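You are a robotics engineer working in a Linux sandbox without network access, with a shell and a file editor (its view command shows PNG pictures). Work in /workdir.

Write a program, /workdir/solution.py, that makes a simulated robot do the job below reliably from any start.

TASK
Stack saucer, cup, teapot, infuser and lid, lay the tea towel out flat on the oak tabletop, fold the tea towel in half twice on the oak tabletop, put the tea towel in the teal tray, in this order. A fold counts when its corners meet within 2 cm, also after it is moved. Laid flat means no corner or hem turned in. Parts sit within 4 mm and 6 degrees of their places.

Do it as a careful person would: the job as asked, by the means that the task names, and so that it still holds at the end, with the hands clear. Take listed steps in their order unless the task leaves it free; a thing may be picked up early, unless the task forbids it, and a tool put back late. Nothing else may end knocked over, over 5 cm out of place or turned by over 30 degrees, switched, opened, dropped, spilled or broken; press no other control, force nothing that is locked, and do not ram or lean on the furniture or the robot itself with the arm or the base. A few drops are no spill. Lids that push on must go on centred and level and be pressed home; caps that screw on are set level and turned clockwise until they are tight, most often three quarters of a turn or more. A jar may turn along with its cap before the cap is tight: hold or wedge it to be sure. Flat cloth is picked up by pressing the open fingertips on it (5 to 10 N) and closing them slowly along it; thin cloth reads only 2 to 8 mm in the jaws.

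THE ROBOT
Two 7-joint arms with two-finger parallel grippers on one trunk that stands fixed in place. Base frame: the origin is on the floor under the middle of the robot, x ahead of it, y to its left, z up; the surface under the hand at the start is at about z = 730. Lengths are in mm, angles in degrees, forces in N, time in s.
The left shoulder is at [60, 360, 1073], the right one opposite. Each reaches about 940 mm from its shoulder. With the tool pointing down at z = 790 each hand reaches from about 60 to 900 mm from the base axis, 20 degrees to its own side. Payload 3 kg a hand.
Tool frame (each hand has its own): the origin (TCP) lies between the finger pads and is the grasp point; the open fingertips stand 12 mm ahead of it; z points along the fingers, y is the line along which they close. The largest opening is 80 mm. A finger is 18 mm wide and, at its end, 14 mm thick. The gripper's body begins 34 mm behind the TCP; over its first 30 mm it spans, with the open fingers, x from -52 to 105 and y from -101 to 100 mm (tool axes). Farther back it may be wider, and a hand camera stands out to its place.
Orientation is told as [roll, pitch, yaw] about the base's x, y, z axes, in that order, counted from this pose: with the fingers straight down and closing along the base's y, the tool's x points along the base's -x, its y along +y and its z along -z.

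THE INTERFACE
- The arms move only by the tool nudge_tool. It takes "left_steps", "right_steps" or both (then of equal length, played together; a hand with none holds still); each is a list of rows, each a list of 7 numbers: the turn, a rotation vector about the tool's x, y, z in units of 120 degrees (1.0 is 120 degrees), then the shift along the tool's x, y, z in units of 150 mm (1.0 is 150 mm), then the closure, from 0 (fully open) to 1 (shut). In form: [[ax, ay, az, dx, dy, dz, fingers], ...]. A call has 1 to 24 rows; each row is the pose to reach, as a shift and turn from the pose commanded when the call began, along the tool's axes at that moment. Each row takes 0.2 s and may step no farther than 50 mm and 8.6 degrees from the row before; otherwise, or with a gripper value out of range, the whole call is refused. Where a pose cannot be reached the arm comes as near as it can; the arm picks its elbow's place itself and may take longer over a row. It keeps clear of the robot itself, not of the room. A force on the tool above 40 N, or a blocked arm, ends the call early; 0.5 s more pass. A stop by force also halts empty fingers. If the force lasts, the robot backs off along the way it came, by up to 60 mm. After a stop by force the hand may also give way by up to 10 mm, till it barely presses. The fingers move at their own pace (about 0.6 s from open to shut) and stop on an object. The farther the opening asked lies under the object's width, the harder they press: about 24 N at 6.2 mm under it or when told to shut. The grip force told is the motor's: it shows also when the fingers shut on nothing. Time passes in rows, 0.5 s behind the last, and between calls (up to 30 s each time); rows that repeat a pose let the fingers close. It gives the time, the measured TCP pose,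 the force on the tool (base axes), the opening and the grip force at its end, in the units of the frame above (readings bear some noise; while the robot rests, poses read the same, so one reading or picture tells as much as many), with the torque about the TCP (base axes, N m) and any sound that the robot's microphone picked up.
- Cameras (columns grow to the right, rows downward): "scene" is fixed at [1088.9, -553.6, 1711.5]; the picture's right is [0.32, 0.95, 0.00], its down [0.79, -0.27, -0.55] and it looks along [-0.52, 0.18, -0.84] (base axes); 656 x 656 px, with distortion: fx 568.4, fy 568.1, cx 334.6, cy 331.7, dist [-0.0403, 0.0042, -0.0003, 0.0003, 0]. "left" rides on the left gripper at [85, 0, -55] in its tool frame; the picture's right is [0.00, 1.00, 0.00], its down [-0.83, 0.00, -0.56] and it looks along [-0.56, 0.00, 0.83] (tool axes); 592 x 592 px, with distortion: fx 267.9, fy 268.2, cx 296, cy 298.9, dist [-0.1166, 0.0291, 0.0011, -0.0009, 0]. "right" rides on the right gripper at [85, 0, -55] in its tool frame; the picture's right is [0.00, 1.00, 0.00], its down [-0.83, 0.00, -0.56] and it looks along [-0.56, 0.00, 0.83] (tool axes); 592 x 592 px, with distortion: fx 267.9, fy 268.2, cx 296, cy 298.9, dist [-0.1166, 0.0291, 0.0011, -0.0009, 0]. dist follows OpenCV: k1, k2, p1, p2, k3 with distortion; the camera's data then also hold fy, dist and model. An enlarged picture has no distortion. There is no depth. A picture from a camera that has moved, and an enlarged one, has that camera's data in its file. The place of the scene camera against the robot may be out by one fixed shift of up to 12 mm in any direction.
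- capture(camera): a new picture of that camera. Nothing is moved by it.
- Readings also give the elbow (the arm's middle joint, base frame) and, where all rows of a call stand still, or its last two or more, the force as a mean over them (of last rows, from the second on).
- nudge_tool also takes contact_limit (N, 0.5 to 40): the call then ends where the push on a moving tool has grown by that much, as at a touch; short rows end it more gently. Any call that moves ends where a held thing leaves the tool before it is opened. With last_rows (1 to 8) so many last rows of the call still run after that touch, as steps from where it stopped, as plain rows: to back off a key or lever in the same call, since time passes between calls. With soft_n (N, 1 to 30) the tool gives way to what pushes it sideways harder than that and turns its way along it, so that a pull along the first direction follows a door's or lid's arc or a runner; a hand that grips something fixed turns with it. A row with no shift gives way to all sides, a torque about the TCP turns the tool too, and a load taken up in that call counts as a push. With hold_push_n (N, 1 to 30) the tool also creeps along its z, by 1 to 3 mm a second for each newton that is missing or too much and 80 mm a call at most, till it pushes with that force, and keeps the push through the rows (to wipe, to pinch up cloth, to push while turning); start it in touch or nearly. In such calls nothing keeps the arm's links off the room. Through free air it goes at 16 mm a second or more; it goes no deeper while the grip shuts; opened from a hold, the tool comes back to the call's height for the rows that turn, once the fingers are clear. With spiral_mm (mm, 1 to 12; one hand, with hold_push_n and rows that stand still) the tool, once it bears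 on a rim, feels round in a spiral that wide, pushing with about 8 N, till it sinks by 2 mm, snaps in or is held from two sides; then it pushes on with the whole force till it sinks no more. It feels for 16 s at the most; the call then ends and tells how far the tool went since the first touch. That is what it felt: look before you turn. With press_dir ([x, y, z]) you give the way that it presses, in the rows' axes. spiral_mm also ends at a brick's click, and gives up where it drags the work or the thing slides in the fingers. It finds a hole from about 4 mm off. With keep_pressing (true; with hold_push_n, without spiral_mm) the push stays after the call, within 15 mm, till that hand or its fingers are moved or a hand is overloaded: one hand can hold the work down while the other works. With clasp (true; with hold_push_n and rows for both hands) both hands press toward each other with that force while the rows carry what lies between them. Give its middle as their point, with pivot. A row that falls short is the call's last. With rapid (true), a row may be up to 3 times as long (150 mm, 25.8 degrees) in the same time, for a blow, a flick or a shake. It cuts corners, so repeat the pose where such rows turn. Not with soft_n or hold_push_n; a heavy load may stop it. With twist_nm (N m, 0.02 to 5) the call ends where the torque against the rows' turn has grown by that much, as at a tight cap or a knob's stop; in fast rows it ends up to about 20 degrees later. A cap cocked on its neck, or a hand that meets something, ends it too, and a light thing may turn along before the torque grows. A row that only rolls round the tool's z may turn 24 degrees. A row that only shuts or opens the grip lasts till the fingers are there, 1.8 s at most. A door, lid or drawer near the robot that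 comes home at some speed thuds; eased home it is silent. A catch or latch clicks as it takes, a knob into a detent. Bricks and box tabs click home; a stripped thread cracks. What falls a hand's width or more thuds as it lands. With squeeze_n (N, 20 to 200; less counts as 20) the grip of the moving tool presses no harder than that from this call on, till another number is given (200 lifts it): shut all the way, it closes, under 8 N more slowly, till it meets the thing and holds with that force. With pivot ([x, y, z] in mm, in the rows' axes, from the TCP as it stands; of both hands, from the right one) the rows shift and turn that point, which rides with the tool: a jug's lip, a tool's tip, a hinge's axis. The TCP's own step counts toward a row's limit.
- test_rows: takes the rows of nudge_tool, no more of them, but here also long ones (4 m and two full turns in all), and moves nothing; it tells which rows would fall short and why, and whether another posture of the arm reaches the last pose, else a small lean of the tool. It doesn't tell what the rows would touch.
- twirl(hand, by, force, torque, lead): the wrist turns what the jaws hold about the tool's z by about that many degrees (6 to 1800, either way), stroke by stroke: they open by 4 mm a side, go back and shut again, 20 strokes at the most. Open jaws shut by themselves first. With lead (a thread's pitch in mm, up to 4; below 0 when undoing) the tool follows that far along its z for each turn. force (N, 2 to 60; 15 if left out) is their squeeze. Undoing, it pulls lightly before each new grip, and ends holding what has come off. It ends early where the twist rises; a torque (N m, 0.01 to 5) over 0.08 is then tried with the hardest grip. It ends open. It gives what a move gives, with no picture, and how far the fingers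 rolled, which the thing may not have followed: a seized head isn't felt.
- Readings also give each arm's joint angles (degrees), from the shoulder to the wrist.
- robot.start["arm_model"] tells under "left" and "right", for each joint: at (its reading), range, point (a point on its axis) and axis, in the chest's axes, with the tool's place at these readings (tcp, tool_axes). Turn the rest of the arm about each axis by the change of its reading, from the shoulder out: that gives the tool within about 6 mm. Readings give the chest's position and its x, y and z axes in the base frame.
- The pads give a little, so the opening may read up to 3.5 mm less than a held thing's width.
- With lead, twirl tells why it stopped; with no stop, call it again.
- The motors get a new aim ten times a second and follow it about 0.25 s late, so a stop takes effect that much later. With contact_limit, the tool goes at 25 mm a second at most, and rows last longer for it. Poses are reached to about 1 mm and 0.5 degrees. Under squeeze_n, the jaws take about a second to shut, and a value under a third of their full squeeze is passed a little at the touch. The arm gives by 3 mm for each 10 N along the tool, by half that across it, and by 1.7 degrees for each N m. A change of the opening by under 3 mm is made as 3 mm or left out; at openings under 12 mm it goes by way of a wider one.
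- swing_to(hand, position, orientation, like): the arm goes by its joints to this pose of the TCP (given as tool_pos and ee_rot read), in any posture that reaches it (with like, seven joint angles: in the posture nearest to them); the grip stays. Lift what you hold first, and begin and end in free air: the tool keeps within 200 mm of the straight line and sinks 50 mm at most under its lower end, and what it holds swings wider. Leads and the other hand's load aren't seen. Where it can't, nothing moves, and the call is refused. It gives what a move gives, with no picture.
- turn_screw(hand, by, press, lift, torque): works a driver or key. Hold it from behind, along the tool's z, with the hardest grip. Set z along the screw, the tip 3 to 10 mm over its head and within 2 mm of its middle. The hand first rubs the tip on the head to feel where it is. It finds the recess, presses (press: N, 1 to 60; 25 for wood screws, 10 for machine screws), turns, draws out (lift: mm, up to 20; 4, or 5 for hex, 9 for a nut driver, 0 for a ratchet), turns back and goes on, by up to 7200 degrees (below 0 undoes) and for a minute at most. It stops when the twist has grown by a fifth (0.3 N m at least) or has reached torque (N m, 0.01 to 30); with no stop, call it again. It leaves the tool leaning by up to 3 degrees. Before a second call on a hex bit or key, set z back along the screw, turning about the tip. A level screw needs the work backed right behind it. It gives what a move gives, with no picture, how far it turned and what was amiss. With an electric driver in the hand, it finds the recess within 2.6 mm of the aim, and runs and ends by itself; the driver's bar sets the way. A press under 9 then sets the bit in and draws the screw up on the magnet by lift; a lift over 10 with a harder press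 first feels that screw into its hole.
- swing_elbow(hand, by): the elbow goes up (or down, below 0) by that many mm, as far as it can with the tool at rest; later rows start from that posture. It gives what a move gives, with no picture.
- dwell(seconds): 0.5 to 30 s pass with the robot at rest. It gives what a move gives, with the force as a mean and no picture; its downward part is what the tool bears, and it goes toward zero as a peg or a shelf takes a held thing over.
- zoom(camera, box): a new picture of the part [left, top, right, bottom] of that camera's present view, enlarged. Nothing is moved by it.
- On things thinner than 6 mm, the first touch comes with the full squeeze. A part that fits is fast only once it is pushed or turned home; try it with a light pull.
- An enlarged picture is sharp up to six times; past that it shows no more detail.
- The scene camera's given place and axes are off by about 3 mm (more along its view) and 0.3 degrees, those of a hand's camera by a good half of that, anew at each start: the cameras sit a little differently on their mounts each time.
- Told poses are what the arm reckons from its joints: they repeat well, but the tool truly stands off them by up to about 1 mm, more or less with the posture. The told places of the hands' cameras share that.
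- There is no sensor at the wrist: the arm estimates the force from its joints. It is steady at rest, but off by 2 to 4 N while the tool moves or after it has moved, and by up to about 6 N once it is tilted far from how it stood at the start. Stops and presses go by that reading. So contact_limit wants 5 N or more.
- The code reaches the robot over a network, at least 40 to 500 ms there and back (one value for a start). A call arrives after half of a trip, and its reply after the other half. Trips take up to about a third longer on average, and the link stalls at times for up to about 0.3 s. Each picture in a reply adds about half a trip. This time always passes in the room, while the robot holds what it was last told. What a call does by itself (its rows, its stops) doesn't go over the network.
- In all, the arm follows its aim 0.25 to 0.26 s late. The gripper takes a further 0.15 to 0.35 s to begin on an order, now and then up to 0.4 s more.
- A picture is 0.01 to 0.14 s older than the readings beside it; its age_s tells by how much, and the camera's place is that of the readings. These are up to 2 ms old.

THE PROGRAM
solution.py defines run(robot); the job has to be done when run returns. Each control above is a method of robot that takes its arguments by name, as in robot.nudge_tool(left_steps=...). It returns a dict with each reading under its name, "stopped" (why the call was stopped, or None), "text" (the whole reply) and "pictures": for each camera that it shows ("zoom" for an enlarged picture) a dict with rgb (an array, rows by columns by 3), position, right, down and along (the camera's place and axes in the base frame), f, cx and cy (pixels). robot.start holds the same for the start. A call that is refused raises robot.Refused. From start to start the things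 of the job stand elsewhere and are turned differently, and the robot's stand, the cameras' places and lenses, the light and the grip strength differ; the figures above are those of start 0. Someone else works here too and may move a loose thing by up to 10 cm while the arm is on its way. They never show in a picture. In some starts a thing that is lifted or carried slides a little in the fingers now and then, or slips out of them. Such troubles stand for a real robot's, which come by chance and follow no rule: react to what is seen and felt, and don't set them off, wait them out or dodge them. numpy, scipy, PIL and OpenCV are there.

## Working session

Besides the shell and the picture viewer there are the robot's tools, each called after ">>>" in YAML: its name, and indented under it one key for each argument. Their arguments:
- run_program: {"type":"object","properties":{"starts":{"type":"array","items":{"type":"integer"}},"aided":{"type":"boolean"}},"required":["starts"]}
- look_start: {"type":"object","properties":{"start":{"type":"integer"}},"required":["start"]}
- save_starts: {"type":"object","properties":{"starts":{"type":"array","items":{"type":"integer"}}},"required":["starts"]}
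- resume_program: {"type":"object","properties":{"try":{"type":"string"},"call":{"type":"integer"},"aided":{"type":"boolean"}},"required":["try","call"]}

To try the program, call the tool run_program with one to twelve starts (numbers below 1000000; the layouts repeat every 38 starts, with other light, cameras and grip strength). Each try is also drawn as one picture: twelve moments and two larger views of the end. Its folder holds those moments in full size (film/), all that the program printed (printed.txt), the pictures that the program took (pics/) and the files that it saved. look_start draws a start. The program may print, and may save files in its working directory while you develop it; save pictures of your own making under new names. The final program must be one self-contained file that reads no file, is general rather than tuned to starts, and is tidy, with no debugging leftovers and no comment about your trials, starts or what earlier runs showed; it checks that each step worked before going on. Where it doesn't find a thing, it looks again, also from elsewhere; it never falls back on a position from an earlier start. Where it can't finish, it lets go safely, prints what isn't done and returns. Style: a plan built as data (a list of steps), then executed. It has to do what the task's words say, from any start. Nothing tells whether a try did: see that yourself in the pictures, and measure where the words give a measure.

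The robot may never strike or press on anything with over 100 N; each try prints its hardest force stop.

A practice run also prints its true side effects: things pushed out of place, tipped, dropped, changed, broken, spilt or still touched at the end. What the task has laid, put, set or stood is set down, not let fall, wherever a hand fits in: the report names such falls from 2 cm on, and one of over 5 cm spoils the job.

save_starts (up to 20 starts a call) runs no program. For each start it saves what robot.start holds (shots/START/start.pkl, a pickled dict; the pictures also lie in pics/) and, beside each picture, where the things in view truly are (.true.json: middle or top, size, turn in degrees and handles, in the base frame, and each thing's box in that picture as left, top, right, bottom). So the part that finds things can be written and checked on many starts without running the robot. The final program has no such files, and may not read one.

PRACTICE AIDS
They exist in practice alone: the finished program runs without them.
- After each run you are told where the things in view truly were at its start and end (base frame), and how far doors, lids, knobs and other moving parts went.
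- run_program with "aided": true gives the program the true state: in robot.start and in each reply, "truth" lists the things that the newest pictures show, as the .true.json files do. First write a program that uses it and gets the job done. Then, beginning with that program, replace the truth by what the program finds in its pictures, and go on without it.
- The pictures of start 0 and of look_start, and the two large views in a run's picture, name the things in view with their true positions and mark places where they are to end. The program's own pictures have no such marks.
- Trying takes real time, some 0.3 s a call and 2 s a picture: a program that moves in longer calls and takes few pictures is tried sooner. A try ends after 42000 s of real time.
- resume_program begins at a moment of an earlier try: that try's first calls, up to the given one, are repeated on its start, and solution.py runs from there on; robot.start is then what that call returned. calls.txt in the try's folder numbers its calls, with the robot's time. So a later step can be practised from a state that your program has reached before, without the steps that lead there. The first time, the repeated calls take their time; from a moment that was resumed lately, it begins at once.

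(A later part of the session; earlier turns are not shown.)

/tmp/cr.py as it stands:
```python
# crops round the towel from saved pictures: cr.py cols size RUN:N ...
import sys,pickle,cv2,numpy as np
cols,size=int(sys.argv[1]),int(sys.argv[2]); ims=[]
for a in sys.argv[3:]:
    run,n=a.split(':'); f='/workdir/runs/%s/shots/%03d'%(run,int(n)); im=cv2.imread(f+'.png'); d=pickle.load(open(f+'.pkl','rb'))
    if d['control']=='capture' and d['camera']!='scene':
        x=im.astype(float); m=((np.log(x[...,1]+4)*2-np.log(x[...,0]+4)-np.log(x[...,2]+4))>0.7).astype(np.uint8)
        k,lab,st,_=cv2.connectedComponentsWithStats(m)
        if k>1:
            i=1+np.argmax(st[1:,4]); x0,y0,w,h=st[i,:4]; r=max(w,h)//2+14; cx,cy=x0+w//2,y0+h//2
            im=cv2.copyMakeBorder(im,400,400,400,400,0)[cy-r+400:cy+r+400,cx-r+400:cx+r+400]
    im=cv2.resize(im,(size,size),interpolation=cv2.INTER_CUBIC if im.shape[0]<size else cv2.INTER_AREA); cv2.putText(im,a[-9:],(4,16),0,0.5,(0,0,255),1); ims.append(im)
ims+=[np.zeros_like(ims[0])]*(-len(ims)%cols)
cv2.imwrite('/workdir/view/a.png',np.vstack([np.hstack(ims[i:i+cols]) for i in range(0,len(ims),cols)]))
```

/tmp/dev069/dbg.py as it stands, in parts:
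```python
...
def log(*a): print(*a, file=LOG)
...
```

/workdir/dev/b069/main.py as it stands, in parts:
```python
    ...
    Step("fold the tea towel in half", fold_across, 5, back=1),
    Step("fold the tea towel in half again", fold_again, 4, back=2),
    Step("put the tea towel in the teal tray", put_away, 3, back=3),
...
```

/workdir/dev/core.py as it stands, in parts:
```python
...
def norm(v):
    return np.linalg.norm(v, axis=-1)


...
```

```bash
cd /workdir; for f in runs/072_start*/log.txt; do echo "== ${f:14:3}"; awk '/^#/{n=substr($1,2)+0} /STEP fold the tea towel in half again/{on=1} /STEP (lay|put)/{on=0} on && /> (pinch|MISS (pinched|down|fold|thin)|tilt|FAILED)/{print n $0}' $f | sed -E 's/TRUE.*//; s/, /,/g; s/,2\.0\]/]/g; s/   > / /; s/MISS thin.*/THIN/; s/MISS (pinched).*max ([0-9]+).*/P/; s/MISS (down|fold) (.*) f1.*max ([0-9]+) top ([0-9]+).*/\1 \2=\3 h\4/; s/fold the tea towel in half again//; s/pinch 1.50 //; s/([0-9]\.[0-9])0/\1/g; s/tilt ([0-9]+).*/t\1/; s/ +/ /g; s/^[0-9]+ (P|THIN|t[0-9]|fold)/\1/' | paste -sd'|' | sed -E 's/(fold [^|]*\||FAILED[^|]*\|)/\1\n/g' | cut -c1-330; done
```

```text
== 608
396 ((3.7 40.9) (3.2 32.6)) |P|400 down [[-5,1,3],[-4,1,1],[9,-2,1],[0,0,4]]=14 h32|t35|fold [[-4,0,3],[-5,2,2],[8,-1,1],[1,0,4]]=13 h22|
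633 ((2.6 34.9) (3.6 35.3)) |THIN|665 ((3.2 40.2) (3.7 37.9)) |P|669 down [[-6,-2,6],[9,-1,1],[-1,2,1],[-2,2,2]]=15 h30|t35|fold [[-6,-2,6],[9,-1,1],[-1,2,1],[-2,2,2]]=15 h19|
899 ((3.1 36.2) (2.7 30.0)) |THIN|930 ((7.8 7.8) (3.4 42.3)) |P|933 FAILED the towel slipped out of the fingers 1622.7
== 609
277 ((4.1 31.0) (4.6 31.4)) |P|281 down [[7,-2,1],[-2,-5,6],[-5,4,3],[-1,3,2]]=13 h33|t35|fold [[7,-2,1],[-2,-4,6],[-5,4,3],[-1,3,2]]=13 h18|
506 ((2.2 30.7) (2.5 21.0)) |THIN|537 ((2.4 31.0) (2.5 29.0)) |THIN|569 ((3.4 30.9) (4.1 30.8)) |P|573 down [[-4,0,2],[-2,3,1],[9,1,1],[-2,-4,3]]=12 h36|t35|fold [[-4,0,2],[-2,3,1],[9,1,1],[-2,-4,3]]=12 h21|
789 ((2.1 28.5) (2.4 27.9)) |THIN|821 ((3.6 29.1) (2.2 28.8)) |THIN|852 ((2.2 30.1) (2.4 24.8)) |THIN|870 FAILED the towel's middle line was not gripped 1587.0
== 610
310 ((2.1 24.9) (2.4 24.6)) |THIN|339 ((5.2 3.6) (2.4 18.8)) |THIN|368 ((4.2 25.3) (2.4 24.8)) |THIN|384 FAILED the towel's middle line was not gripped 750.1|
527 ((2.4 19.3) (2.4 18.7)) |THIN|557 ((2.1 25.3) (2.4 16.0)) |THIN|586 ((2.4 14.9) (2.4 24.7)) |THIN|602 FAILED the towel's middle line was not gripped 1207.4|
737 ((3.8 25.6) (3.1 22.2)) |P|741 down [[-6,-3,6],[18,-4,1],[-3,-1,1],[-9,8,7]]=29 h31|t35|fold [[5,-7,7],[7,0,1],[-13,4,1],[1,3,8]]=22 h22
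== 611
269 ((6.5 3.0) (6.7 2.7)) |P|273 down [[9,-1,1],[-1,-1,5],[-6,1,3],[-2,2,2]]=15 h30|t35|fold [[9,-1,1],[-1,-1,5],[-6,1,3],[-2,2,1]]=15 h18|
495 ((3.8 25.3) (3.1 25.0)) |P|499 down [[1,0,1],[-12,7,1],[-8,-2,2],[19,-6,1]]=33 h33|t35|fold [[-8,4,3],[-5,5,5],[2,-6,4],[11,-3,1]]=20 h22
== 612

== 613
516 FAILED the hands do not get to the towel 916.8|
730 ((2.5 17.1) (13.6 21.8)) |THIN|741 FAILED the way of the left hand was barred 1329.0
== 615
262 ((3.4 43.2) (3.4 42.9)) |P|266 down [[-9,0,1],[15,4,3],[1,1,1],[-6,-5,7]]=24 h30|t35|fold [[-9,-1,1],[14,4,3],[1,1,1],[-7,-4,5]]=23 h19|
586 ((3.7 38.7) (2.2 25.5)) |THIN|616 ((3.4 31.2) (1.9 31.7)) |THIN|646 ((3.8 38.6) (12.0 36.6)) |P|650 down [[22,-53,1],[-6,-22,1],[-52,34,3],[36,41,1]]=114 h45|t35|fold [[21,-52,1],[-6,-23,1],[-52,35,3],[37,40,1]]=114 h45|
661 FAILED the towel's edges do not meet 1171.5
== 617
330 ((3.4 34.7) (3.8 39.9)) |P|334 down [[-2,-2,1],[-9,-3,2],[-10,-7,5],[21,11,1]]=35 h34|t35|fold [[-8,0,1],[-7,-5,3],[0,-10,10],[15,15,1]]=30 h22|
569 ((3.6 36.2) (3.1 38.0)) |P|573 down [[-9,6,1],[-12,6,2],[-7,-1,12],[27,-11,1]]=42 h31|t35|fold [[-9,5,1],[-12,5,2],[-5,-1,9],[27,-10,1]]=41 h24|
844 ((3.4 39.9) (3.1 35.4)) |P|848 down [[-8,5,1],[-11,5,2],[-6,-3,11],[26,-8,1]]=38 h32|t35|fold [[-11,6,1],[-13,7,2],[-3,-3,10],[28,-9,1]]=43 h24
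== 620
303 ((2.5 31.1) (2.2 35.1)) |THIN|330 ((7.2 8.8) (2.5 37.6)) |THIN|358 ((2.5 31.5) (4.5 37.0)) |THIN|374 FAILED the towel's middle line was not gripped 628.0|
508 ((3.8 37.2) (3.0 35.9)) |P|512 down [[-2,2,1],[-6,1,2],[-5,-4,3],[13,0,1]]=18 h31|t35|fold [[-8,3,1],[-7,2,2],[8,-8,2],[7,3,1]]=19 h21|
522 FAILED the towel's edges do not meet 886.4
== 623
326 ((2.2 42.5) (3.3 41.3)) |THIN|354 ((2.2 41.6) (3.7 41.8)) |THIN|383 ((2.2 42.2) (3.3 41.8)) |THIN|399 FAILED the towel's middle line was not gripped 639.7|
583 ((2.2 41.9) (6.3 6.4)) |THIN|611 ((2.2 22.0) (3.3 39.4)) |THIN|638 ((2.2 33.7) (3.3 38.1)) |THIN|654 FAILED the towel's middle line was not gripped 1063.1|
858 ((3.7 41.8) (2.2 42.1)) |THIN|888 ((3.3 41.6) (4.4 41.5)) |P|892 down [[19,-10,1],[-5,3,8],[-7,7,3],[-7,1,1]]=31 h31|t35|fold [[19,-10,1],[-5,3,8],[-7,7,3],[-7,1,1]]=31 h25
== 634
282 ((3.4 22.8) (3.3 24.0)) |P|286 down [[7,-1,1],[6,-1,6],[-9,1,3],[-4,2,2]]=16 h31|t35|fold [[7,0,1],[6,-2,6],[-9,0,3],[-4,2,2]]=15 h26|
467 ((3.0 23.4) (2.5 16.5)) |THIN|497 ((7.8 4.1) (3.6 24.0)) |P|501 down [[-16,21,1],[-16,8,1],[6,-15,1],[26,-14,1]]=55 h50|t35|fold [[-14,22,1],[-15,10,1],[5,-15,1],[24,-17,1]]=54 h30|
511 FAILED the towel's edges do not meet 1006.3|
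889 ((4.2 22.0) (2.2 16.1)) |THIN|918 ((5.0 20.5) (4.3 7.8)) |P|922 down [[-7,-2,2],[-6,1,1],[9,-1,1],[4,3,16]]=18 h30|t35|fold [[-8,-2,2],[-6,1,1],[10,-2,1],[3,3,16]]=18 h18
== 640
301 ((4.5 22.7) (3.4 25.1)) |P|305 down [[-7,4,2],[-5,4,1],[9,-4,1],[3,-4,3]]=17 h32|t35|fold [[-7,4,2],[-5,4,1],[10,-4,1],[2,-4,3]]=18 h23|
688 ((3.8 25.9) (3.4 22.6)) |P|692 down [[8,-2,1],[1,-4,6],[-7,2,1],[-2,4,1]]=15 h32|t35|fold [[8,-2,1],[0,-4,7],[-7,2,1],[-2,4,1]]=16 h18|
915 ((2.3 19.8) (4.0 25.6)) |THIN|947 ((5.2 21.0) (4.3 22.0)) |P|951 down [[-7,-7,4],[-5,0,4],[9,6,4],[2,0,1]]=20 h33|t35|fold [[-6,-6,5],[-4,1,4],[8,6,5],[3,0,2]]=18 h24
```

```bash
cd /workdir; cat > /tmp/th3.py <<'EOF'
import sys,re,glob,numpy as np
num=lambda s:[float(x) for x in re.findall(r'-?\d+\.?\d*',s)]
rows=[]
for f in sorted(glob.glob('/workdir/runs/%s_start*/log.txt'%sys.argv[1])):
    on=False; L=open(f).read().split('\n'); zs=[]
    for i,l in enumerate(L):
        if 'STEP' in l: on='again' in l; k=0
        if not on: continue
        if l.startswith('#'): n=int(l[1:].split()[0])
        if '> ends' in l: E=np.array(num(l.split('TRUE')[0])).reshape(2,3)[:,:2]; k+=1
        if '> reach' in l and '(l ' in l and '(r ' in l: R=np.array(num(l.split('((')[1])).reshape(2,4)
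        if '> gathered' in l:
            g=i
        if '> pinch' in l:
            W=np.array(num(l.split('TRUE')[0])[1:]).reshape(2,2)
            def pz(line,h):
                m=re.search(h+r'\[\d+\] \[([^\]]*)\] \[[^\]]*\] F\[([^\]]*)\] w([\d.]+)',line); return (num(m.group(1))[2],num(m.group(2))[2],float(m.group(3))) if m else None
            calls=[x for x in L[g-3:i] if x.startswith('#')]
            out=[]
            for e,name in ((0,'hem'),(1,'cre')):
                h=int(np.argmin(np.linalg.norm(R[:,:2]-E[e],axis=1))); H='LR'[h]
                pre=[pz(x,H) for x in L[g-3:g] if x.startswith('#') and pz(x,H)][-1]; post=[pz(x,H) for x in L[g:i] if x.startswith('#') and pz(x,H)]
                line=np.degrees(np.arctan2(*(E[1]-E[0])[::-1])); skew=(R[h,2]-line+90)%180-90
                out.append('%s %s w%4.1f f%2.0f lean%2.0f skew%3.0f z%.1f F%4.1f g%.0f -> z%.1f'%(name,H,*W[h],R[h,3],skew,pre[0],pre[1],pre[2],post[-1][0]))
                rows.append((e,W[h,0],k))
            print(f.split('start')[1][:3],n,k,' | '.join(out))
rows=np.array(rows)
for e in (0,1): r=rows[rows[:,0]==e]; print('end',e,'thin',(r[:,1]<2.9).mean().round(2),'first',(r[r[:,2]==1,1]<2.9).mean().round(2),len(r))
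EOF
python /tmp/th3.py 072; python /tmp/th3.py 069 | tail -2
```

```text
608 396 1 hem R w 3.2 f33 lean10 skew -0 z746.0 F15.0 g19 -> z748.3 | cre L w 3.7 f41 lean10 skew -0 z745.4 F14.4 g19 -> z745.5
608 633 1 hem L w 2.6 f35 lean20 skew  0 z747.4 F 4.4 g19 -> z748.8 | cre R w 3.6 f35 lean10 skew  0 z746.0 F 2.1 g19 -> z748.5
608 665 2 hem L w 3.2 f40 lean20 skew -0 z747.3 F 3.7 g19 -> z748.1 | cre R w 3.7 f38 lean10 skew -0 z745.6 F 4.7 g18 -> z748.2
608 899 1 hem L w 3.1 f36 lean10 skew  0 z746.0 F14.8 g19 -> z746.2 | cre R w 2.7 f30 lean10 skew  0 z745.8 F15.9 g19 -> z748.2
608 930 2 hem L w 7.8 f 8 lean10 skew  0 z746.1 F18.0 g20 -> z746.3 | cre R w 3.4 f42 lean10 skew  0 z745.8 F18.2 g20 -> z747.3
609 277 1 hem R w 4.6 f31 lean10 skew -0 z746.2 F15.1 g20 -> z746.9 | cre L w 4.1 f31 lean 0 skew -0 z743.9 F15.2 g19 -> z744.4
609 506 1 hem R w 2.5 f21 lean10 skew -0 z746.5 F 5.2 g20 -> z748.8 | cre L w 2.2 f31 lean 0 skew -0 z744.1 F 3.7 g19 -> z746.1
609 537 2 hem R w 2.5 f29 lean10 skew -0 z746.1 F18.4 g19 -> z747.4 | cre L w 2.4 f31 lean 0 skew -0 z744.1 F17.1 g19 -> z744.5
609 569 3 hem R w 4.1 f31 lean10 skew  0 z746.2 F 9.8 g18 -> z747.2 | cre L w 3.4 f31 lean 0 skew  0 z744.3 F 3.9 g18 -> z745.3
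609 789 1 hem R w 2.4 f28 lean10 skew -0 z746.5 F 5.2 g18 -> z748.6 | cre L w 2.1 f28 lean 0 skew -0 z744.4 F 3.7 g19 -> z746.1
609 821 2 hem R w 2.2 f29 lean10 skew -0 z746.5 F 6.1 g18 -> z747.7 | cre L w 3.6 f29 lean10 skew -0 z745.2 F 2.5 g18 -> z746.6
609 852 3 hem R w 2.4 f25 lean10 skew -0 z746.5 F 7.5 g19 -> z748.6 | cre L w 2.2 f30 lean 0 skew -0 z744.2 F 5.9 g19 -> z746.9
610 310 1 hem R w 2.4 f25 lean10 skew  0 z746.0 F 4.6 g18 -> z747.6 | cre L w 2.1 f25 lean 0 skew  0 z744.6 F 4.4 g18 -> z746.3
610 339 2 hem R w 2.4 f19 lean 0 skew  0 z744.8 F 6.0 g18 -> z747.6 | cre L w 5.2 f 4 lean10 skew  0 z745.5 F 4.4 g20 -> z747.1
610 368 3 hem R w 2.4 f25 lean10 skew  0 z746.0 F 6.8 g20 -> z748.5 | cre L w 4.2 f25 lean 0 skew  0 z744.3 F 4.4 g19 -> z745.5
610 527 1 hem R w 2.4 f19 lean 0 skew -0 z744.8 F 4.8 g21 -> z746.8 | cre L w 2.4 f19 lean10 skew -0 z745.6 F 3.7 g18 -> z748.1
610 557 2 hem R w 2.4 f16 lean10 skew -0 z746.2 F 5.3 g19 -> z748.0 | cre L w 2.1 f25 lean 0 skew -0 z744.7 F 4.1 g18 -> z745.8
610 586 3 hem R w 2.4 f25 lean 0 skew -0 z744.8 F 8.0 g18 -> z747.2 | cre L w 2.4 f15 lean10 skew -0 z745.7 F 4.0 g19 -> z748.4
610 737 1 hem R w 3.1 f22 lean10 skew -0 z745.7 F13.8 g20 -> z746.4 | cre L w 3.8 f26 lean 0 skew -0 z744.5 F14.4 g20 -> z744.5
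611 269 1 hem R w 6.7 f 3 lean10 skew -0 z746.1 F14.8 g20 -> z747.0 | cre L w 6.5 f 3 lean10 skew -0 z745.2 F14.3 g19 -> z745.6
611 495 1 hem R w 3.1 f25 lean10 skew -0 z745.9 F14.8 g19 -> z746.8 | cre L w 3.8 f25 lean10 skew -0 z745.3 F14.1 g20 -> z745.6
613 730 1 hem R w13.6 f22 lean20 skew  0 z747.1 F14.1 g19 -> z748.3 | cre L w 2.5 f17 lean30 skew-18 z746.2 F13.8 g20 -> z746.9
615 262 1 hem R w 3.4 f43 lean10 skew -0 z746.0 F14.2 g20 -> z747.8 | cre L w 3.4 f43 lean10 skew -0 z745.0 F14.3 g20 -> z745.3
615 586 1 hem R w 2.2 f26 lean10 skew -0 z746.3 F 5.4 g19 -> z748.8 | cre L w 3.7 f39 lean10 skew -0 z745.2 F 0.7 g19 -> z746.3
615 616 2 hem R w 1.9 f32 lean10 skew  0 z746.0 F18.3 g20 -> z755.0 | cre L w 3.4 f31 lean10 skew  0 z745.0 F18.2 g21 -> z753.9
615 646 3 hem R w12.0 f37 lean10 skew -0 z746.0 F 6.2 g19 -> z748.2 | cre L w 3.8 f39 lean10 skew -0 z745.3 F 3.1 g19 -> z747.3
617 330 1 hem R w 3.8 f40 lean10 skew  0 z746.2 F 4.7 g19 -> z748.5 | cre L w 3.4 f35 lean 0 skew  0 z744.7 F 4.1 g19 -> z746.6
617 569 1 hem R w 3.1 f38 lean10 skew -0 z746.1 F14.7 g20 -> z746.6 | cre L w 3.6 f36 lean 0 skew -0 z744.6 F14.5 g20 -> z745.0
617 844 1 hem R w 3.1 f35 lean10 skew -0 z746.0 F14.0 g20 -> z746.3 | cre L w 3.4 f40 lean 0 skew -0 z744.7 F14.4 g20 -> z744.8
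620 303 1 hem R w 2.2 f35 lean10 skew  0 z746.5 F14.8 g20 -> z747.3 | cre L w 2.5 f31 lean 0 skew  0 z745.0 F14.5 g20 -> z745.3
620 330 2 hem R w 2.5 f38 lean10 skew  0 z746.3 F18.1 g19 -> z747.1 | cre L w 7.2 f 9 lean 0 skew  0 z745.1 F18.3 g19 -> z745.3
620 358 3 hem R w 4.5 f37 lean10 skew  0 z746.5 F21.0 g20 -> z746.7 | cre L w 2.5 f32 lean 0 skew  0 z745.0 F21.4 g19 -> z745.1
620 508 1 hem R w 3.0 f36 lean10 skew -0 z746.5 F13.9 g20 -> z747.2 | cre L w 3.8 f37 lean 0 skew -0 z745.1 F14.7 g18 -> z745.2
623 326 1 hem L w 2.2 f42 lean 0 skew -0 z745.6 F15.9 g19 -> z746.5 | cre R w 3.3 f41 lean10 skew -0 z746.3 F15.6 g19 -> z746.9
623 354 2 hem L w 2.2 f42 lean 0 skew -0 z745.7 F20.6 g21 -> z745.8 | cre R w 3.7 f42 lean10 skew -0 z746.4 F19.4 g19 -> z747.0
623 383 3 hem L w 2.2 f42 lean 0 skew -0 z745.9 F 7.9 g18 -> z747.2 | cre R w 3.3 f42 lean10 skew -0 z746.2 F 6.9 g18 -> z748.5
623 583 1 hem L w 2.2 f42 lean10 skew -0 z746.9 F15.5 g19 -> z747.7 | cre R w 6.3 f 6 lean 0 skew -0 z745.2 F15.7 g19 -> z746.0
623 611 2 hem L w 2.2 f22 lean10 skew -0 z747.1 F 9.1 g18 -> z749.3 | cre R w 3.3 f39 lean 0 skew -0 z745.3 F 5.2 g18 -> z746.9
623 638 3 hem L w 2.2 f34 lean10 skew -0 z747.1 F11.0 g19 -> z749.3 | cre R w 3.3 f38 lean 0 skew -0 z745.1 F 7.2 g18 -> z747.5
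623 858 1 hem R w 2.2 f42 lean10 skew  0 z746.9 F14.6 g18 -> z748.7 | cre L w 3.7 f42 lean10 skew  0 z746.6 F15.1 g19 -> z746.9
623 888 2 hem R w 4.4 f42 lean10 skew  0 z747.1 F 9.0 g18 -> z750.0 | cre L w 3.3 f42 lean10 skew  0 z746.7 F 5.3 g19 -> z747.9
634 282 1 hem R w 3.3 f24 lean10 skew -0 z746.1 F15.1 g20 -> z753.9 | cre L w 3.4 f23 lean10 skew -0 z744.9 F14.3 g21 -> z753.3
634 467 1 hem R w 2.5 f16 lean10 skew -0 z745.8 F14.9 g20 -> z754.7 | cre L w 3.0 f23 lean10 skew -0 z744.9 F14.1 g20 -> z754.0
634 497 2 hem R w 3.6 f24 lean10 skew  0 z746.0 F 5.3 g19 -> z749.0 | cre L w 7.8 f 4 lean10 skew  0 z745.5 F 4.3 g19 -> z748.0
634 889 1 hem R w 2.2 f16 lean10 skew -0 z745.9 F14.9 g20 -> z754.0 | cre L w 4.2 f22 lean10 skew -0 z745.0 F14.4 g21 -> z752.9
634 918 2 hem R w 4.3 f 8 lean10 skew -0 z745.7 F18.3 g20 -> z754.6 | cre L w 5.0 f20 lean10 skew -0 z745.1 F18.1 g21 -> z753.8
640 301 1 hem R w 3.4 f25 lean 0 skew -0 z744.3 F15.1 g19 -> z753.1 | cre L w 4.5 f23 lean10 skew -0 z745.7 F14.6 g20 -> z753.9
640 688 1 hem R w 3.4 f23 lean10 skew  0 z745.5 F15.2 g20 -> z753.4 | cre L w 3.8 f26 lean20 skew  0 z746.9 F14.6 g20 -> z755.4
640 915 1 hem L w 2.3 f20 lean10 skew -0 z747.0 F 4.4 g18 -> z747.8 | cre R w 4.0 f26 lean10 skew -0 z745.5 F 3.6 g19 -> z748.1
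640 947 2 hem L w 5.2 f21 lean10 skew  0 z746.6 F18.2 g20 -> z755.9 | cre R w 4.3 f22 lean 0 skew  0 z744.0 F16.9 g19 -> z753.8
end 0 thin 0.52 first 0.46 50
end 1 thin 0.24 first 0.25 50
end 0 thin 0.47 first 0.44 32
end 1 thin 0.34 first 0.31 32
```

```bash
cd /workdir; for f in runs/072_start*/log.txt; do awk -v s=${f:14:3} '/^#/{n=substr($1,2)+0} /STEP/{on=($0~/again/)} on && /> fold /{a=$0} on && /MISS fold/{print s, n, a, $0}' $f; done | sed -E 's/TRUE.*MISS fold//; s/, /,/g; s/   > fold \[[^]]*\] \[[^]]*\] [-0-9.]+//; s/f1.*max/max/; s/ w \[.*//'; grep -n "capture" runs/072_start617/log.txt | awk -F'[:# ]' '$3>330 && $3<350 || $3>570 && $3<590 {print $3}' | tr '\n' ' '
```

```text
608 411  [143.9,201.8] [8.0,5.0,5.6,4.6] 4.81 1.04 201.64  [[-4,0,3],[-5,2,2],[8,-1,1],[1,0,4]] max 13 top 22
608 680  [142.2,200.3] [4.1,3.0,3.3,4.3] 2.81 1.02 199.77  [[-6,-2,6],[9,-1,1],[-1,2,1],[-2,2,2]] max 15 top 19
609 292  [143.4,203.1] [4.3,3.1,4.4,2.2] 2.89 1.05 204.88  [[7,-2,1],[-2,-4,6],[-5,4,3],[-1,3,2]] max 13 top 18
609 584  [143.6,198.1] [5.8,6.3,4.3,3.5] 3.93 1.02 195.85  [[-4,0,2],[-2,3,1],[9,1,1],[-2,-4,3]] max 12 top 21
610 751  [146.7,202.0] [10.0,7.2,2.7,8.1] 7.36 1.06 205.38  [[5,-7,7],[7,0,1],[-13,4,1],[1,3,8]] max 22 top 22
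611 284  [145.4,202.4] [6.9,6.1,2.7,3.7] 5.14 1.05 202.58  [[9,-1,1],[-1,-1,5],[-6,1,3],[-2,2,1]] max 15 top 18
611 511  [148.9,203.7] [10.3,7.8,2.9,5.9] 7.32 1.08 204.19  [[-8,4,3],[-5,5,5],[2,-6,4],[11,-3,1]] max 20 top 22
615 277  [142.9,201.9] [5.5,3.3,4.4,3.0] 4.44 1.03 201.16  [[-9,-1,1],[14,4,3],[1,1,1],[-7,-4,5]] max 23 top 19
615 661  [154.6,205.4] [30.7,17.7,1.9,5.5] 31.82 1.14 185.55  [[21,-52,1],[-6,-23,1],[-52,35,3],[37,40,1]] max 114 top 45
617 345  [145.6,204.0] [8.3,6.9,6.2,7.9] 5.54 1.06 206.16  [[-8,0,1],[-7,-5,3],[0,-10,10],[15,15,1]] max 30 top 22
617 584  [145.2,205.8] [9.2,4.5,5.8,4.1] 6.08 1.07 201.78  [[-9,5,1],[-12,5,2],[-5,-1,9],[27,-10,1]] max 41 top 24
617 859  [146.3,205.6] [8.4,4.9,5.7,5.1] 5.59 1.08 203.23  [[-11,6,1],[-13,7,2],[-3,-3,10],[28,-9,1]] max 43 top 24
620 522  [148.3,204.2] [12.7,12.3,8.0,5.5] 9.65 1.07 207.25  [[-8,3,1],[-7,2,2],[8,-8,2],[7,3,1]] max 19 top 21
623 903  [144.7,206.2] [10.5,4.8,7.7,5.5] 7.78 1.06 208.26  [[19,-10,1],[-5,3,8],[-7,7,3],[-7,1,1]] max 31 top 25
634 296  [145.7,200.5] [5.3,6.6,5.9,3.9] 4.41 1.04 200.57  [[7,0,1],[6,-2,6],[-9,0,3],[-4,2,2]] max 15 top 26
634 511  [156.8,201.2] [20.1,10.2,5.5,17.2] 17.30 1.10 200.96  [[-14,22,1],[-15,10,1],[5,-15,1],[24,-17,1]] max 54 top 30
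634 932  [144.0,200.1] [6.9,5.5,4.0,2.6] 4.45 1.03 200.33  [[-8,-2,2],[-6,1,1],[10,-2,1],[3,3,16]] max 18 top 18
640 316  [146.9,203.4] [10.0,6.6,2.4,4.1] 6.91 1.07 204.29  [[-7,4,2],[-5,4,1],[10,-4,1],[2,-4,3]] max 18 top 23
640 703  [145.4,203.0] [7.2,3.4,1.4,3.6] 5.09 1.06 203.94  [[8,-2,1],[0,-4,7],[-7,2,1],[-2,4,1]] max 16 top 18
640 967  [148.5,205.3] [10.5,8.3,6.5,9.0] 7.92 1.08 206.19  [[-6,-6,5],[-4,1,4],[8,6,5],[3,0,2]] max 18 top 24
342 344 348 581 583 587 
```

```bash
cd /workdir; python /tmp/cr.py 4 340 072_start617:581 072_start617:583 072_start617:342 072_start623:900 072_start609:291 072_start615:276 072_start608:679 072_start611:283
```

```text
(no output)
```

View /workdir/view/a.png

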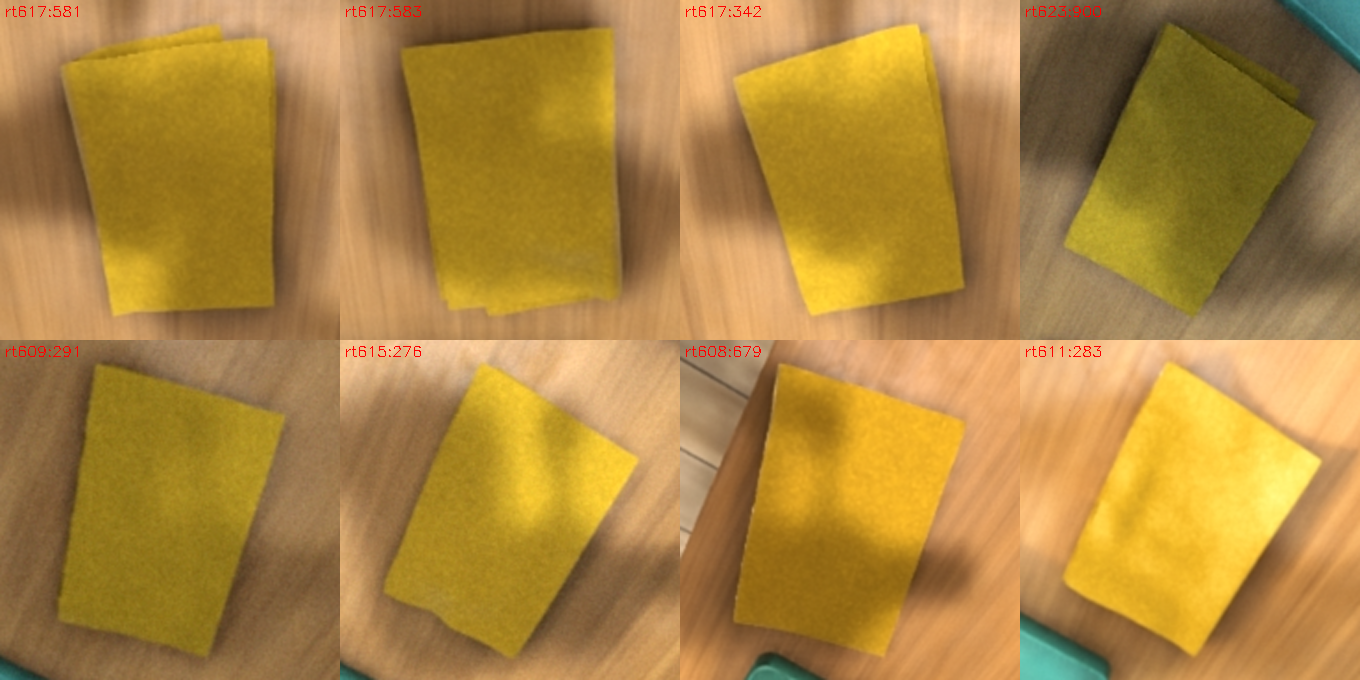

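```bash
cd /workdir; cat dev/core.py | sed -n '/^class Rig/,$p'; bash /tmp/tl.sh 072_start620 292 303 170
```

```text
class Rig:
    """The robot, driven by absolute poses in the base frame."""

    def __init__(self, robot):
        self.robot = robot
        self.reading = robot.start
        self.aim = {hand: self.pose(hand) for hand in HANDS}
        self.gap = {hand: self.width(hand) if self.width(hand) > 10 else 0.0 for hand in HANDS}
        self.cast = {}

    def call(self, control, **arguments):
        reply = getattr(self.robot, control)(**arguments)
        if "left_tool_pos" in reply:
            self.reading = reply
        return reply

    def pose(self, hand):
        rotation = Rotation.from_euler("xyz", self.reading[hand + "_ee_rot"], degrees=True)
        return np.array(self.reading[hand + "_tool_pos"], float), rotation.as_matrix() @ TOOL_DOWN

    def width(self, hand):
        return float(self.reading[hand + "_width"])

    def force(self, hand):
        return np.array(self.reading.get(hand + "_mean force", self.reading[hand + "_wrist_force"]), float)

    def view(self, camera, picture):
        view = View(picture, self.width(camera) if camera in HANDS else None)
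        view.tones -= self.cast.get(camera, 0.0)
        return view

    def capture(self, camera):
        return self.view(camera, self.call("capture", camera=camera)["pictures"][camera])

    def zoom(self, hand, point, radius):
        """An enlarged picture of the hand's camera that shows so many mm round a point."""
        p, axes = self.pose(hand)
        lens = View(self.robot.start["pictures"][hand])
        local = CAMERA_AXES @ (axes.T @ (point - p) - CAMERA_AT)
        half = float(np.clip(lens.focal[0] * radius * norm(local) / local[2] ** 2, 50, 290))
        middle = np.clip(lens.distort(local[:2] / local[2]) * lens.focal + lens.centre, half, lens.rgb.shape[0] - half)
        box = [int(x) for x in (*(middle - half), *(middle + half))]
        return self.view(hand, self.call("zoom", camera=hand, box=box)["pictures"]["zoom"])

    def samples(self, legs, step, swing):
        """Cuts legs ({hand: (position, axes, gap)}, None = as before) into rows that the arms may take."""
        hands = [hand for hand in HANDS if any(hand in leg for leg in legs)]
        now = {hand: (*self.aim[hand], self.gap[hand]) for hand in hands}
        rows = []
        for leg in legs:
            goal = {}
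            for hand in hands:
                wanted = tuple(leg.get(hand, ())) + (None,) * 3
                goal[hand] = tuple(old if new is None else new for old, new in zip(now[hand], wanted))
            count = leg.get("rows", 1)
            for hand in hands:
                count = max(count, norm(goal[hand][0] - now[hand][0]) / step,
                            angle_between(now[hand][1], goal[hand][1]) / swing)
            count = int(np.ceil(count - 0.01))
            for share in np.arange(1, count + 1) / max(count, 1):
                row = {}
                for hand in hands:
                    (p, axes, gap), (q, goal_axes, goal_gap) = now[hand], goal[hand]
                    spin = Rotation.from_matrix(axes.T @ goal_axes).as_rotvec()
                    row[hand] = (p + (q - p) * share, axes @ Rotation.from_rotvec(spin * share).as_matrix(),
                                 gap + (goal_gap - gap) * share)
                rows.append(row)
            now = goal
        return rows

    def steps(self, hand, rows):
        """A hand's rows as the robot takes them, with turns that go on past half a round."""
        (origin, base), spin, steps = self.aim[hand], np.zeros(3), []
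        for p, axes, gap in (row[hand] for row in rows):
            short = Rotation.from_matrix(base.T @ axes).as_rotvec(degrees=True)
            spin = min(short, short - 360.0 * unit(short), key=lambda option: norm(option - spin))
            closure = np.clip(round(1 - gap / OPEN, 6), 0, 1)
            steps.append([float(v) for v in (*spin / 120.0, *base.T @ (p - origin) / 150.0, closure)])
        return steps

    def near(self, row, slack):
        """Whether the hands stand within so many mm of a row's poses, and a third as many degrees."""
        return all(norm(self.pose(hand)[0] - p) < slack and angle_between(self.pose(hand)[1], axes) < slack / 3.0
                   for hand, (p, axes, _) in row.items())

    def play(self, legs, step=48.0, swing=8.4, persist=0, slack=15.0, **options):
        """Runs the legs and tells whether the hands got to their end.

        A call ends early where soft cloth shifts in the fingers as if it were lost, or where a row falls a little
        short; persist goes on so many times.
        """
        rows = self.samples(legs, step, swing)
        while rows:
            part, rows = rows[:21], rows[21:]
            reply = self.call("nudge_tool", **{hand + "_steps": self.steps(hand, part) for hand in part[0]}, **options)
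            lost = re.search(r"row (\d+).*left the tool", reply["stopped"] or "")
            short = re.search(r"as far as the arm can: row (\d+)", reply["text"])
            exact = self.near(part[-1], 15.0) and not (reply["stopped"] or short or "hold_push_n" in options)
            for hand, (p, axes, gap) in part[-1].items():
                self.aim[hand], self.gap[hand] = (p, axes) if exact else self.pose(hand), gap
            if reply["stopped"] or not self.near(part[-1], slack):
                done = min(int((lost or short or (0, 1))[1]), len(part))
                if not (persist and (lost or short and not reply["stopped"] and self.near(part[done - 1], 30.0))):
                    return False
                rows, persist = self.samples(part[done - bool(lost):] + rows, step, swing), persist - 1
        return True

    def shortfall(self, legs):
        """How badly the arms would miss these legs: the mm by which one row falls short, thrice unless it is the last."""
        gaps = [arm_gap(*(posed_balls(hand, *row.get(hand, self.aim[hand])[:2]) for hand in HANDS))
                for row in [{}] + self.samples(legs, 60.0, 30.0)]
        if min(gaps) < min(-5.0, gaps[0] - 3.0):
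            return np.inf
        rows = self.samples(legs, 1500.0, 200.0)[:24]
        reply = self.call("test_rows", **{hand + "_steps": self.steps(hand, rows) for hand in rows[0]})
        misses = [re.match(r"row (\d+) .*?short by ([\d.]+)", str(reply[key])) for key in reply if "would fall short" in key]
        return sum((float(miss[2]) + 1.0) * (1 if int(miss[1]) == len(rows) else 3) if miss else np.inf for miss in misses)

    def can(self, legs):
        return self.shortfall(legs) == 0

    def swing(self, hand, p, axes, posture):
        """Goes by the joints to a pose in free air, in the posture nearest to the given one, if there is a way."""
        orientation = Rotation.from_matrix(axes @ TOOL_DOWN).as_euler("xyz", degrees=True)
        try:
            self.call("swing_to", hand=hand, position=p.tolist(), orientation=orientation.tolist(), like=posture)
        except self.robot.Refused:
            return
        self.aim[hand] = self.pose(hand)

    def twisted(self, hand):
        """Whether the upper arm has turned about itself, or would as it passes the vertical, and so wound up the shoulder."""
        _, forward, roll = self.reading[hand + "_joint angles"][:3]
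        return abs(roll) > 60.0 or (forward < 0.0 and abs(roll - EASY_POSTURE[2]) > 20.0)

    def unflip(self, hand):
        """Turns a wrist back that has flipped over, rising as it does so."""
        joints, (p, axes) = list(self.reading[hand + "_joint angles"]), self.aim[hand]
        if abs(joints[4]) > 110.0 and joints[5] < 0.0:
            joints[4:6], p = (0.0, 60.0), at_height(p, max(p[2], TABLE_Z + 330.0))
            self.swing(hand, p, leant_for_reach(hand, p, yaw_of(axes)), joints)

    def raise_elbows(self, *hands):
        """Brings elbows that have drifted sideways back up, where the plans expect them."""
        for hand in hands:
            if norm(self.reading[hand + "_elbow"] - posed_balls(hand, *self.aim[hand])[ELBOW]) > 45.0:
                self.call("swing_elbow", hand=hand, by=120.0)

    def settle(self, *hands):
        """Lets the hands come to rest and counts further steps from where they truly are."""
        self.play([{hand: () for hand in hands}])
        for hand in hands:
            self.aim[hand] = self.pose(hand)

    def route(self, hand, start, goal, gap=None, parts=4):
        """Poses from start to goal that keep off the shoulder and turn the wrist the way its joint allows."""
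        ends = [(norm(p[:2] - SHOULDER[hand][:2]), azimuth(hand, p), p[2], wrist_roll(hand, p, yaw_of(axes)),
                 *axes[:, 2]) for p, axes in (start, goal)]
        poses = []
        for radius, angle, z, roll, *pointing in np.linspace(*np.array(ends), parts + 1)[1:-1]:
            p = at_height(SHOULDER[hand] + bearing(angle) * radius, z)
            yaw = roll - wrist_roll(hand, p, 0.0)
            axes = tipped(-unit(pointing)) @ tool_axes(yaw)
            poses.append((p, axes if spare_reach(hand, p, axes[:, 2]) > 4.0 else leant_for_reach(hand, p, yaw), gap))
        return poses + [(*goal, gap)]

    def move(self, hand, *poses, **options):
        return self.play([{hand: pose} for pose in poses], **options)
#293 L[21] [680.1,207.7,1037.0] [0.0,-0.2,-109.5] F[0.2,-1.0,-1.5] w54.0/0 q[26,18,-13,100,5,62,-99] R[21] [598.0,-9.4,840.9] [2.0,-8.5,35.5] F[0.3,-0.5,1.1] w53.8/0 q[26
#294 L[9] [696.8,99.2,803.6] [0.2,-0.1,-132.3] F[0.5,-1.5,-1.3] w54.0/0 q[25,45,-3,93,4,42,-112] R[9] [591.9,-16.4,805.6] [0.1,-10.1,47.1] F[-0.5,-1.0,2.0] w53.8/0 q[24,3
>choose lay the fold down 81.77 5.72 inf 
>choose lay the fold down 92.75 21.47 0 ((l [5.0,17.0,35.0] -90) (r [4.0,-137.0,35.0] 90))
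#296 L[1] [696.8,99.0,803.9] [0.3,-0.2,-132.3] F[0.45,-1.85,-1.22] w54.0/0 R[1] [591.9,-16.5,805.6] [0.1,-10.1,47.1] F[-0.53,-1.03,1.97] w53.8/0 t=491.5 
#297 L[4] [697.9,98.6,748.6] [0.2,-0.1,-132.3] F[0.8,-2.1,-1.6] w54.0/0 R[4] [591.8,-16.2,750.7] [0.1,-10.1,47.1] F[-0.2,-1.6,1.3] w53.8/0 t=492.9 
#298 L[14] [700.1,97.8,745.3] [0.0,-0.1,-132.2] F[-2.54,0.11,14.4] w31.2/0 q[24,52,-2,89,3,39,-112] R[14] [593.6,-13.7,747.3] [-0.1,-10.2,47.4] F[-1.65,-2.48,13.82] w31.0
#299 L[4] [700.0,97.4,745.0] [0.3,0.1,-132.7] F[-2.03,-0.67,14.54] w19.5/3 R[4] [594.3,-14.2,746.5] [-0.2,-10.1,47.5] F[-1.43,-1.85,14.76] w19.5/2 t=498.7 
>gathered TRUE[[-173,-156,6],[-184,91,1],[-182,95,1],[-168,-155,1]] 0.45
#300 L[1] [700.0,97.4,745.0] [0.3,0.1,-132.7] F[-1.92,-0.77,15.0] w19.5/3 R[1] [594.3,-14.2,746.5] [-0.2,-10.1,47.5] F[-1.16,-1.55,15.63] w19.5/3 t=499.5 
#301 L[2] [698.6,97.9,745.3] [0.1,0.0,-132.7] F[0.8,-2.8,1.5] w18.8/1 R[2] [593.3,-15.2,747.1] [-0.2,-9.8,47.5] F[0.1,-0.7,2.5] w19.0/0 t=500.5 
#302 L[1] [698.6,97.9,745.3] [0.1,0.0,-132.7] F[0.91,-2.83,1.09] w18.8/1 R[1] [593.2,-15.4,747.2] [-0.2,-9.8,47.4] F[0.05,-0.82,2.12] w19.0/0 t=501.3 
#303 L[4] [698.3,98.4,745.3] [0.3,-0.1,-132.7] F[-0.07,-1.65,1.65] w2.5/31 R[4] [593.9,-15.8,747.3] [-0.1,-9.8,47.4] F[-0.23,-1.05,1.84] w2.2/35 t=503.6 
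>pinch 1.50 ((2.50 31.10) (2.20 35.10)) TRUE[[-170,-153,6],[-183,86,2],[-179,93,1],[-163,-160,1]] 0.45
```

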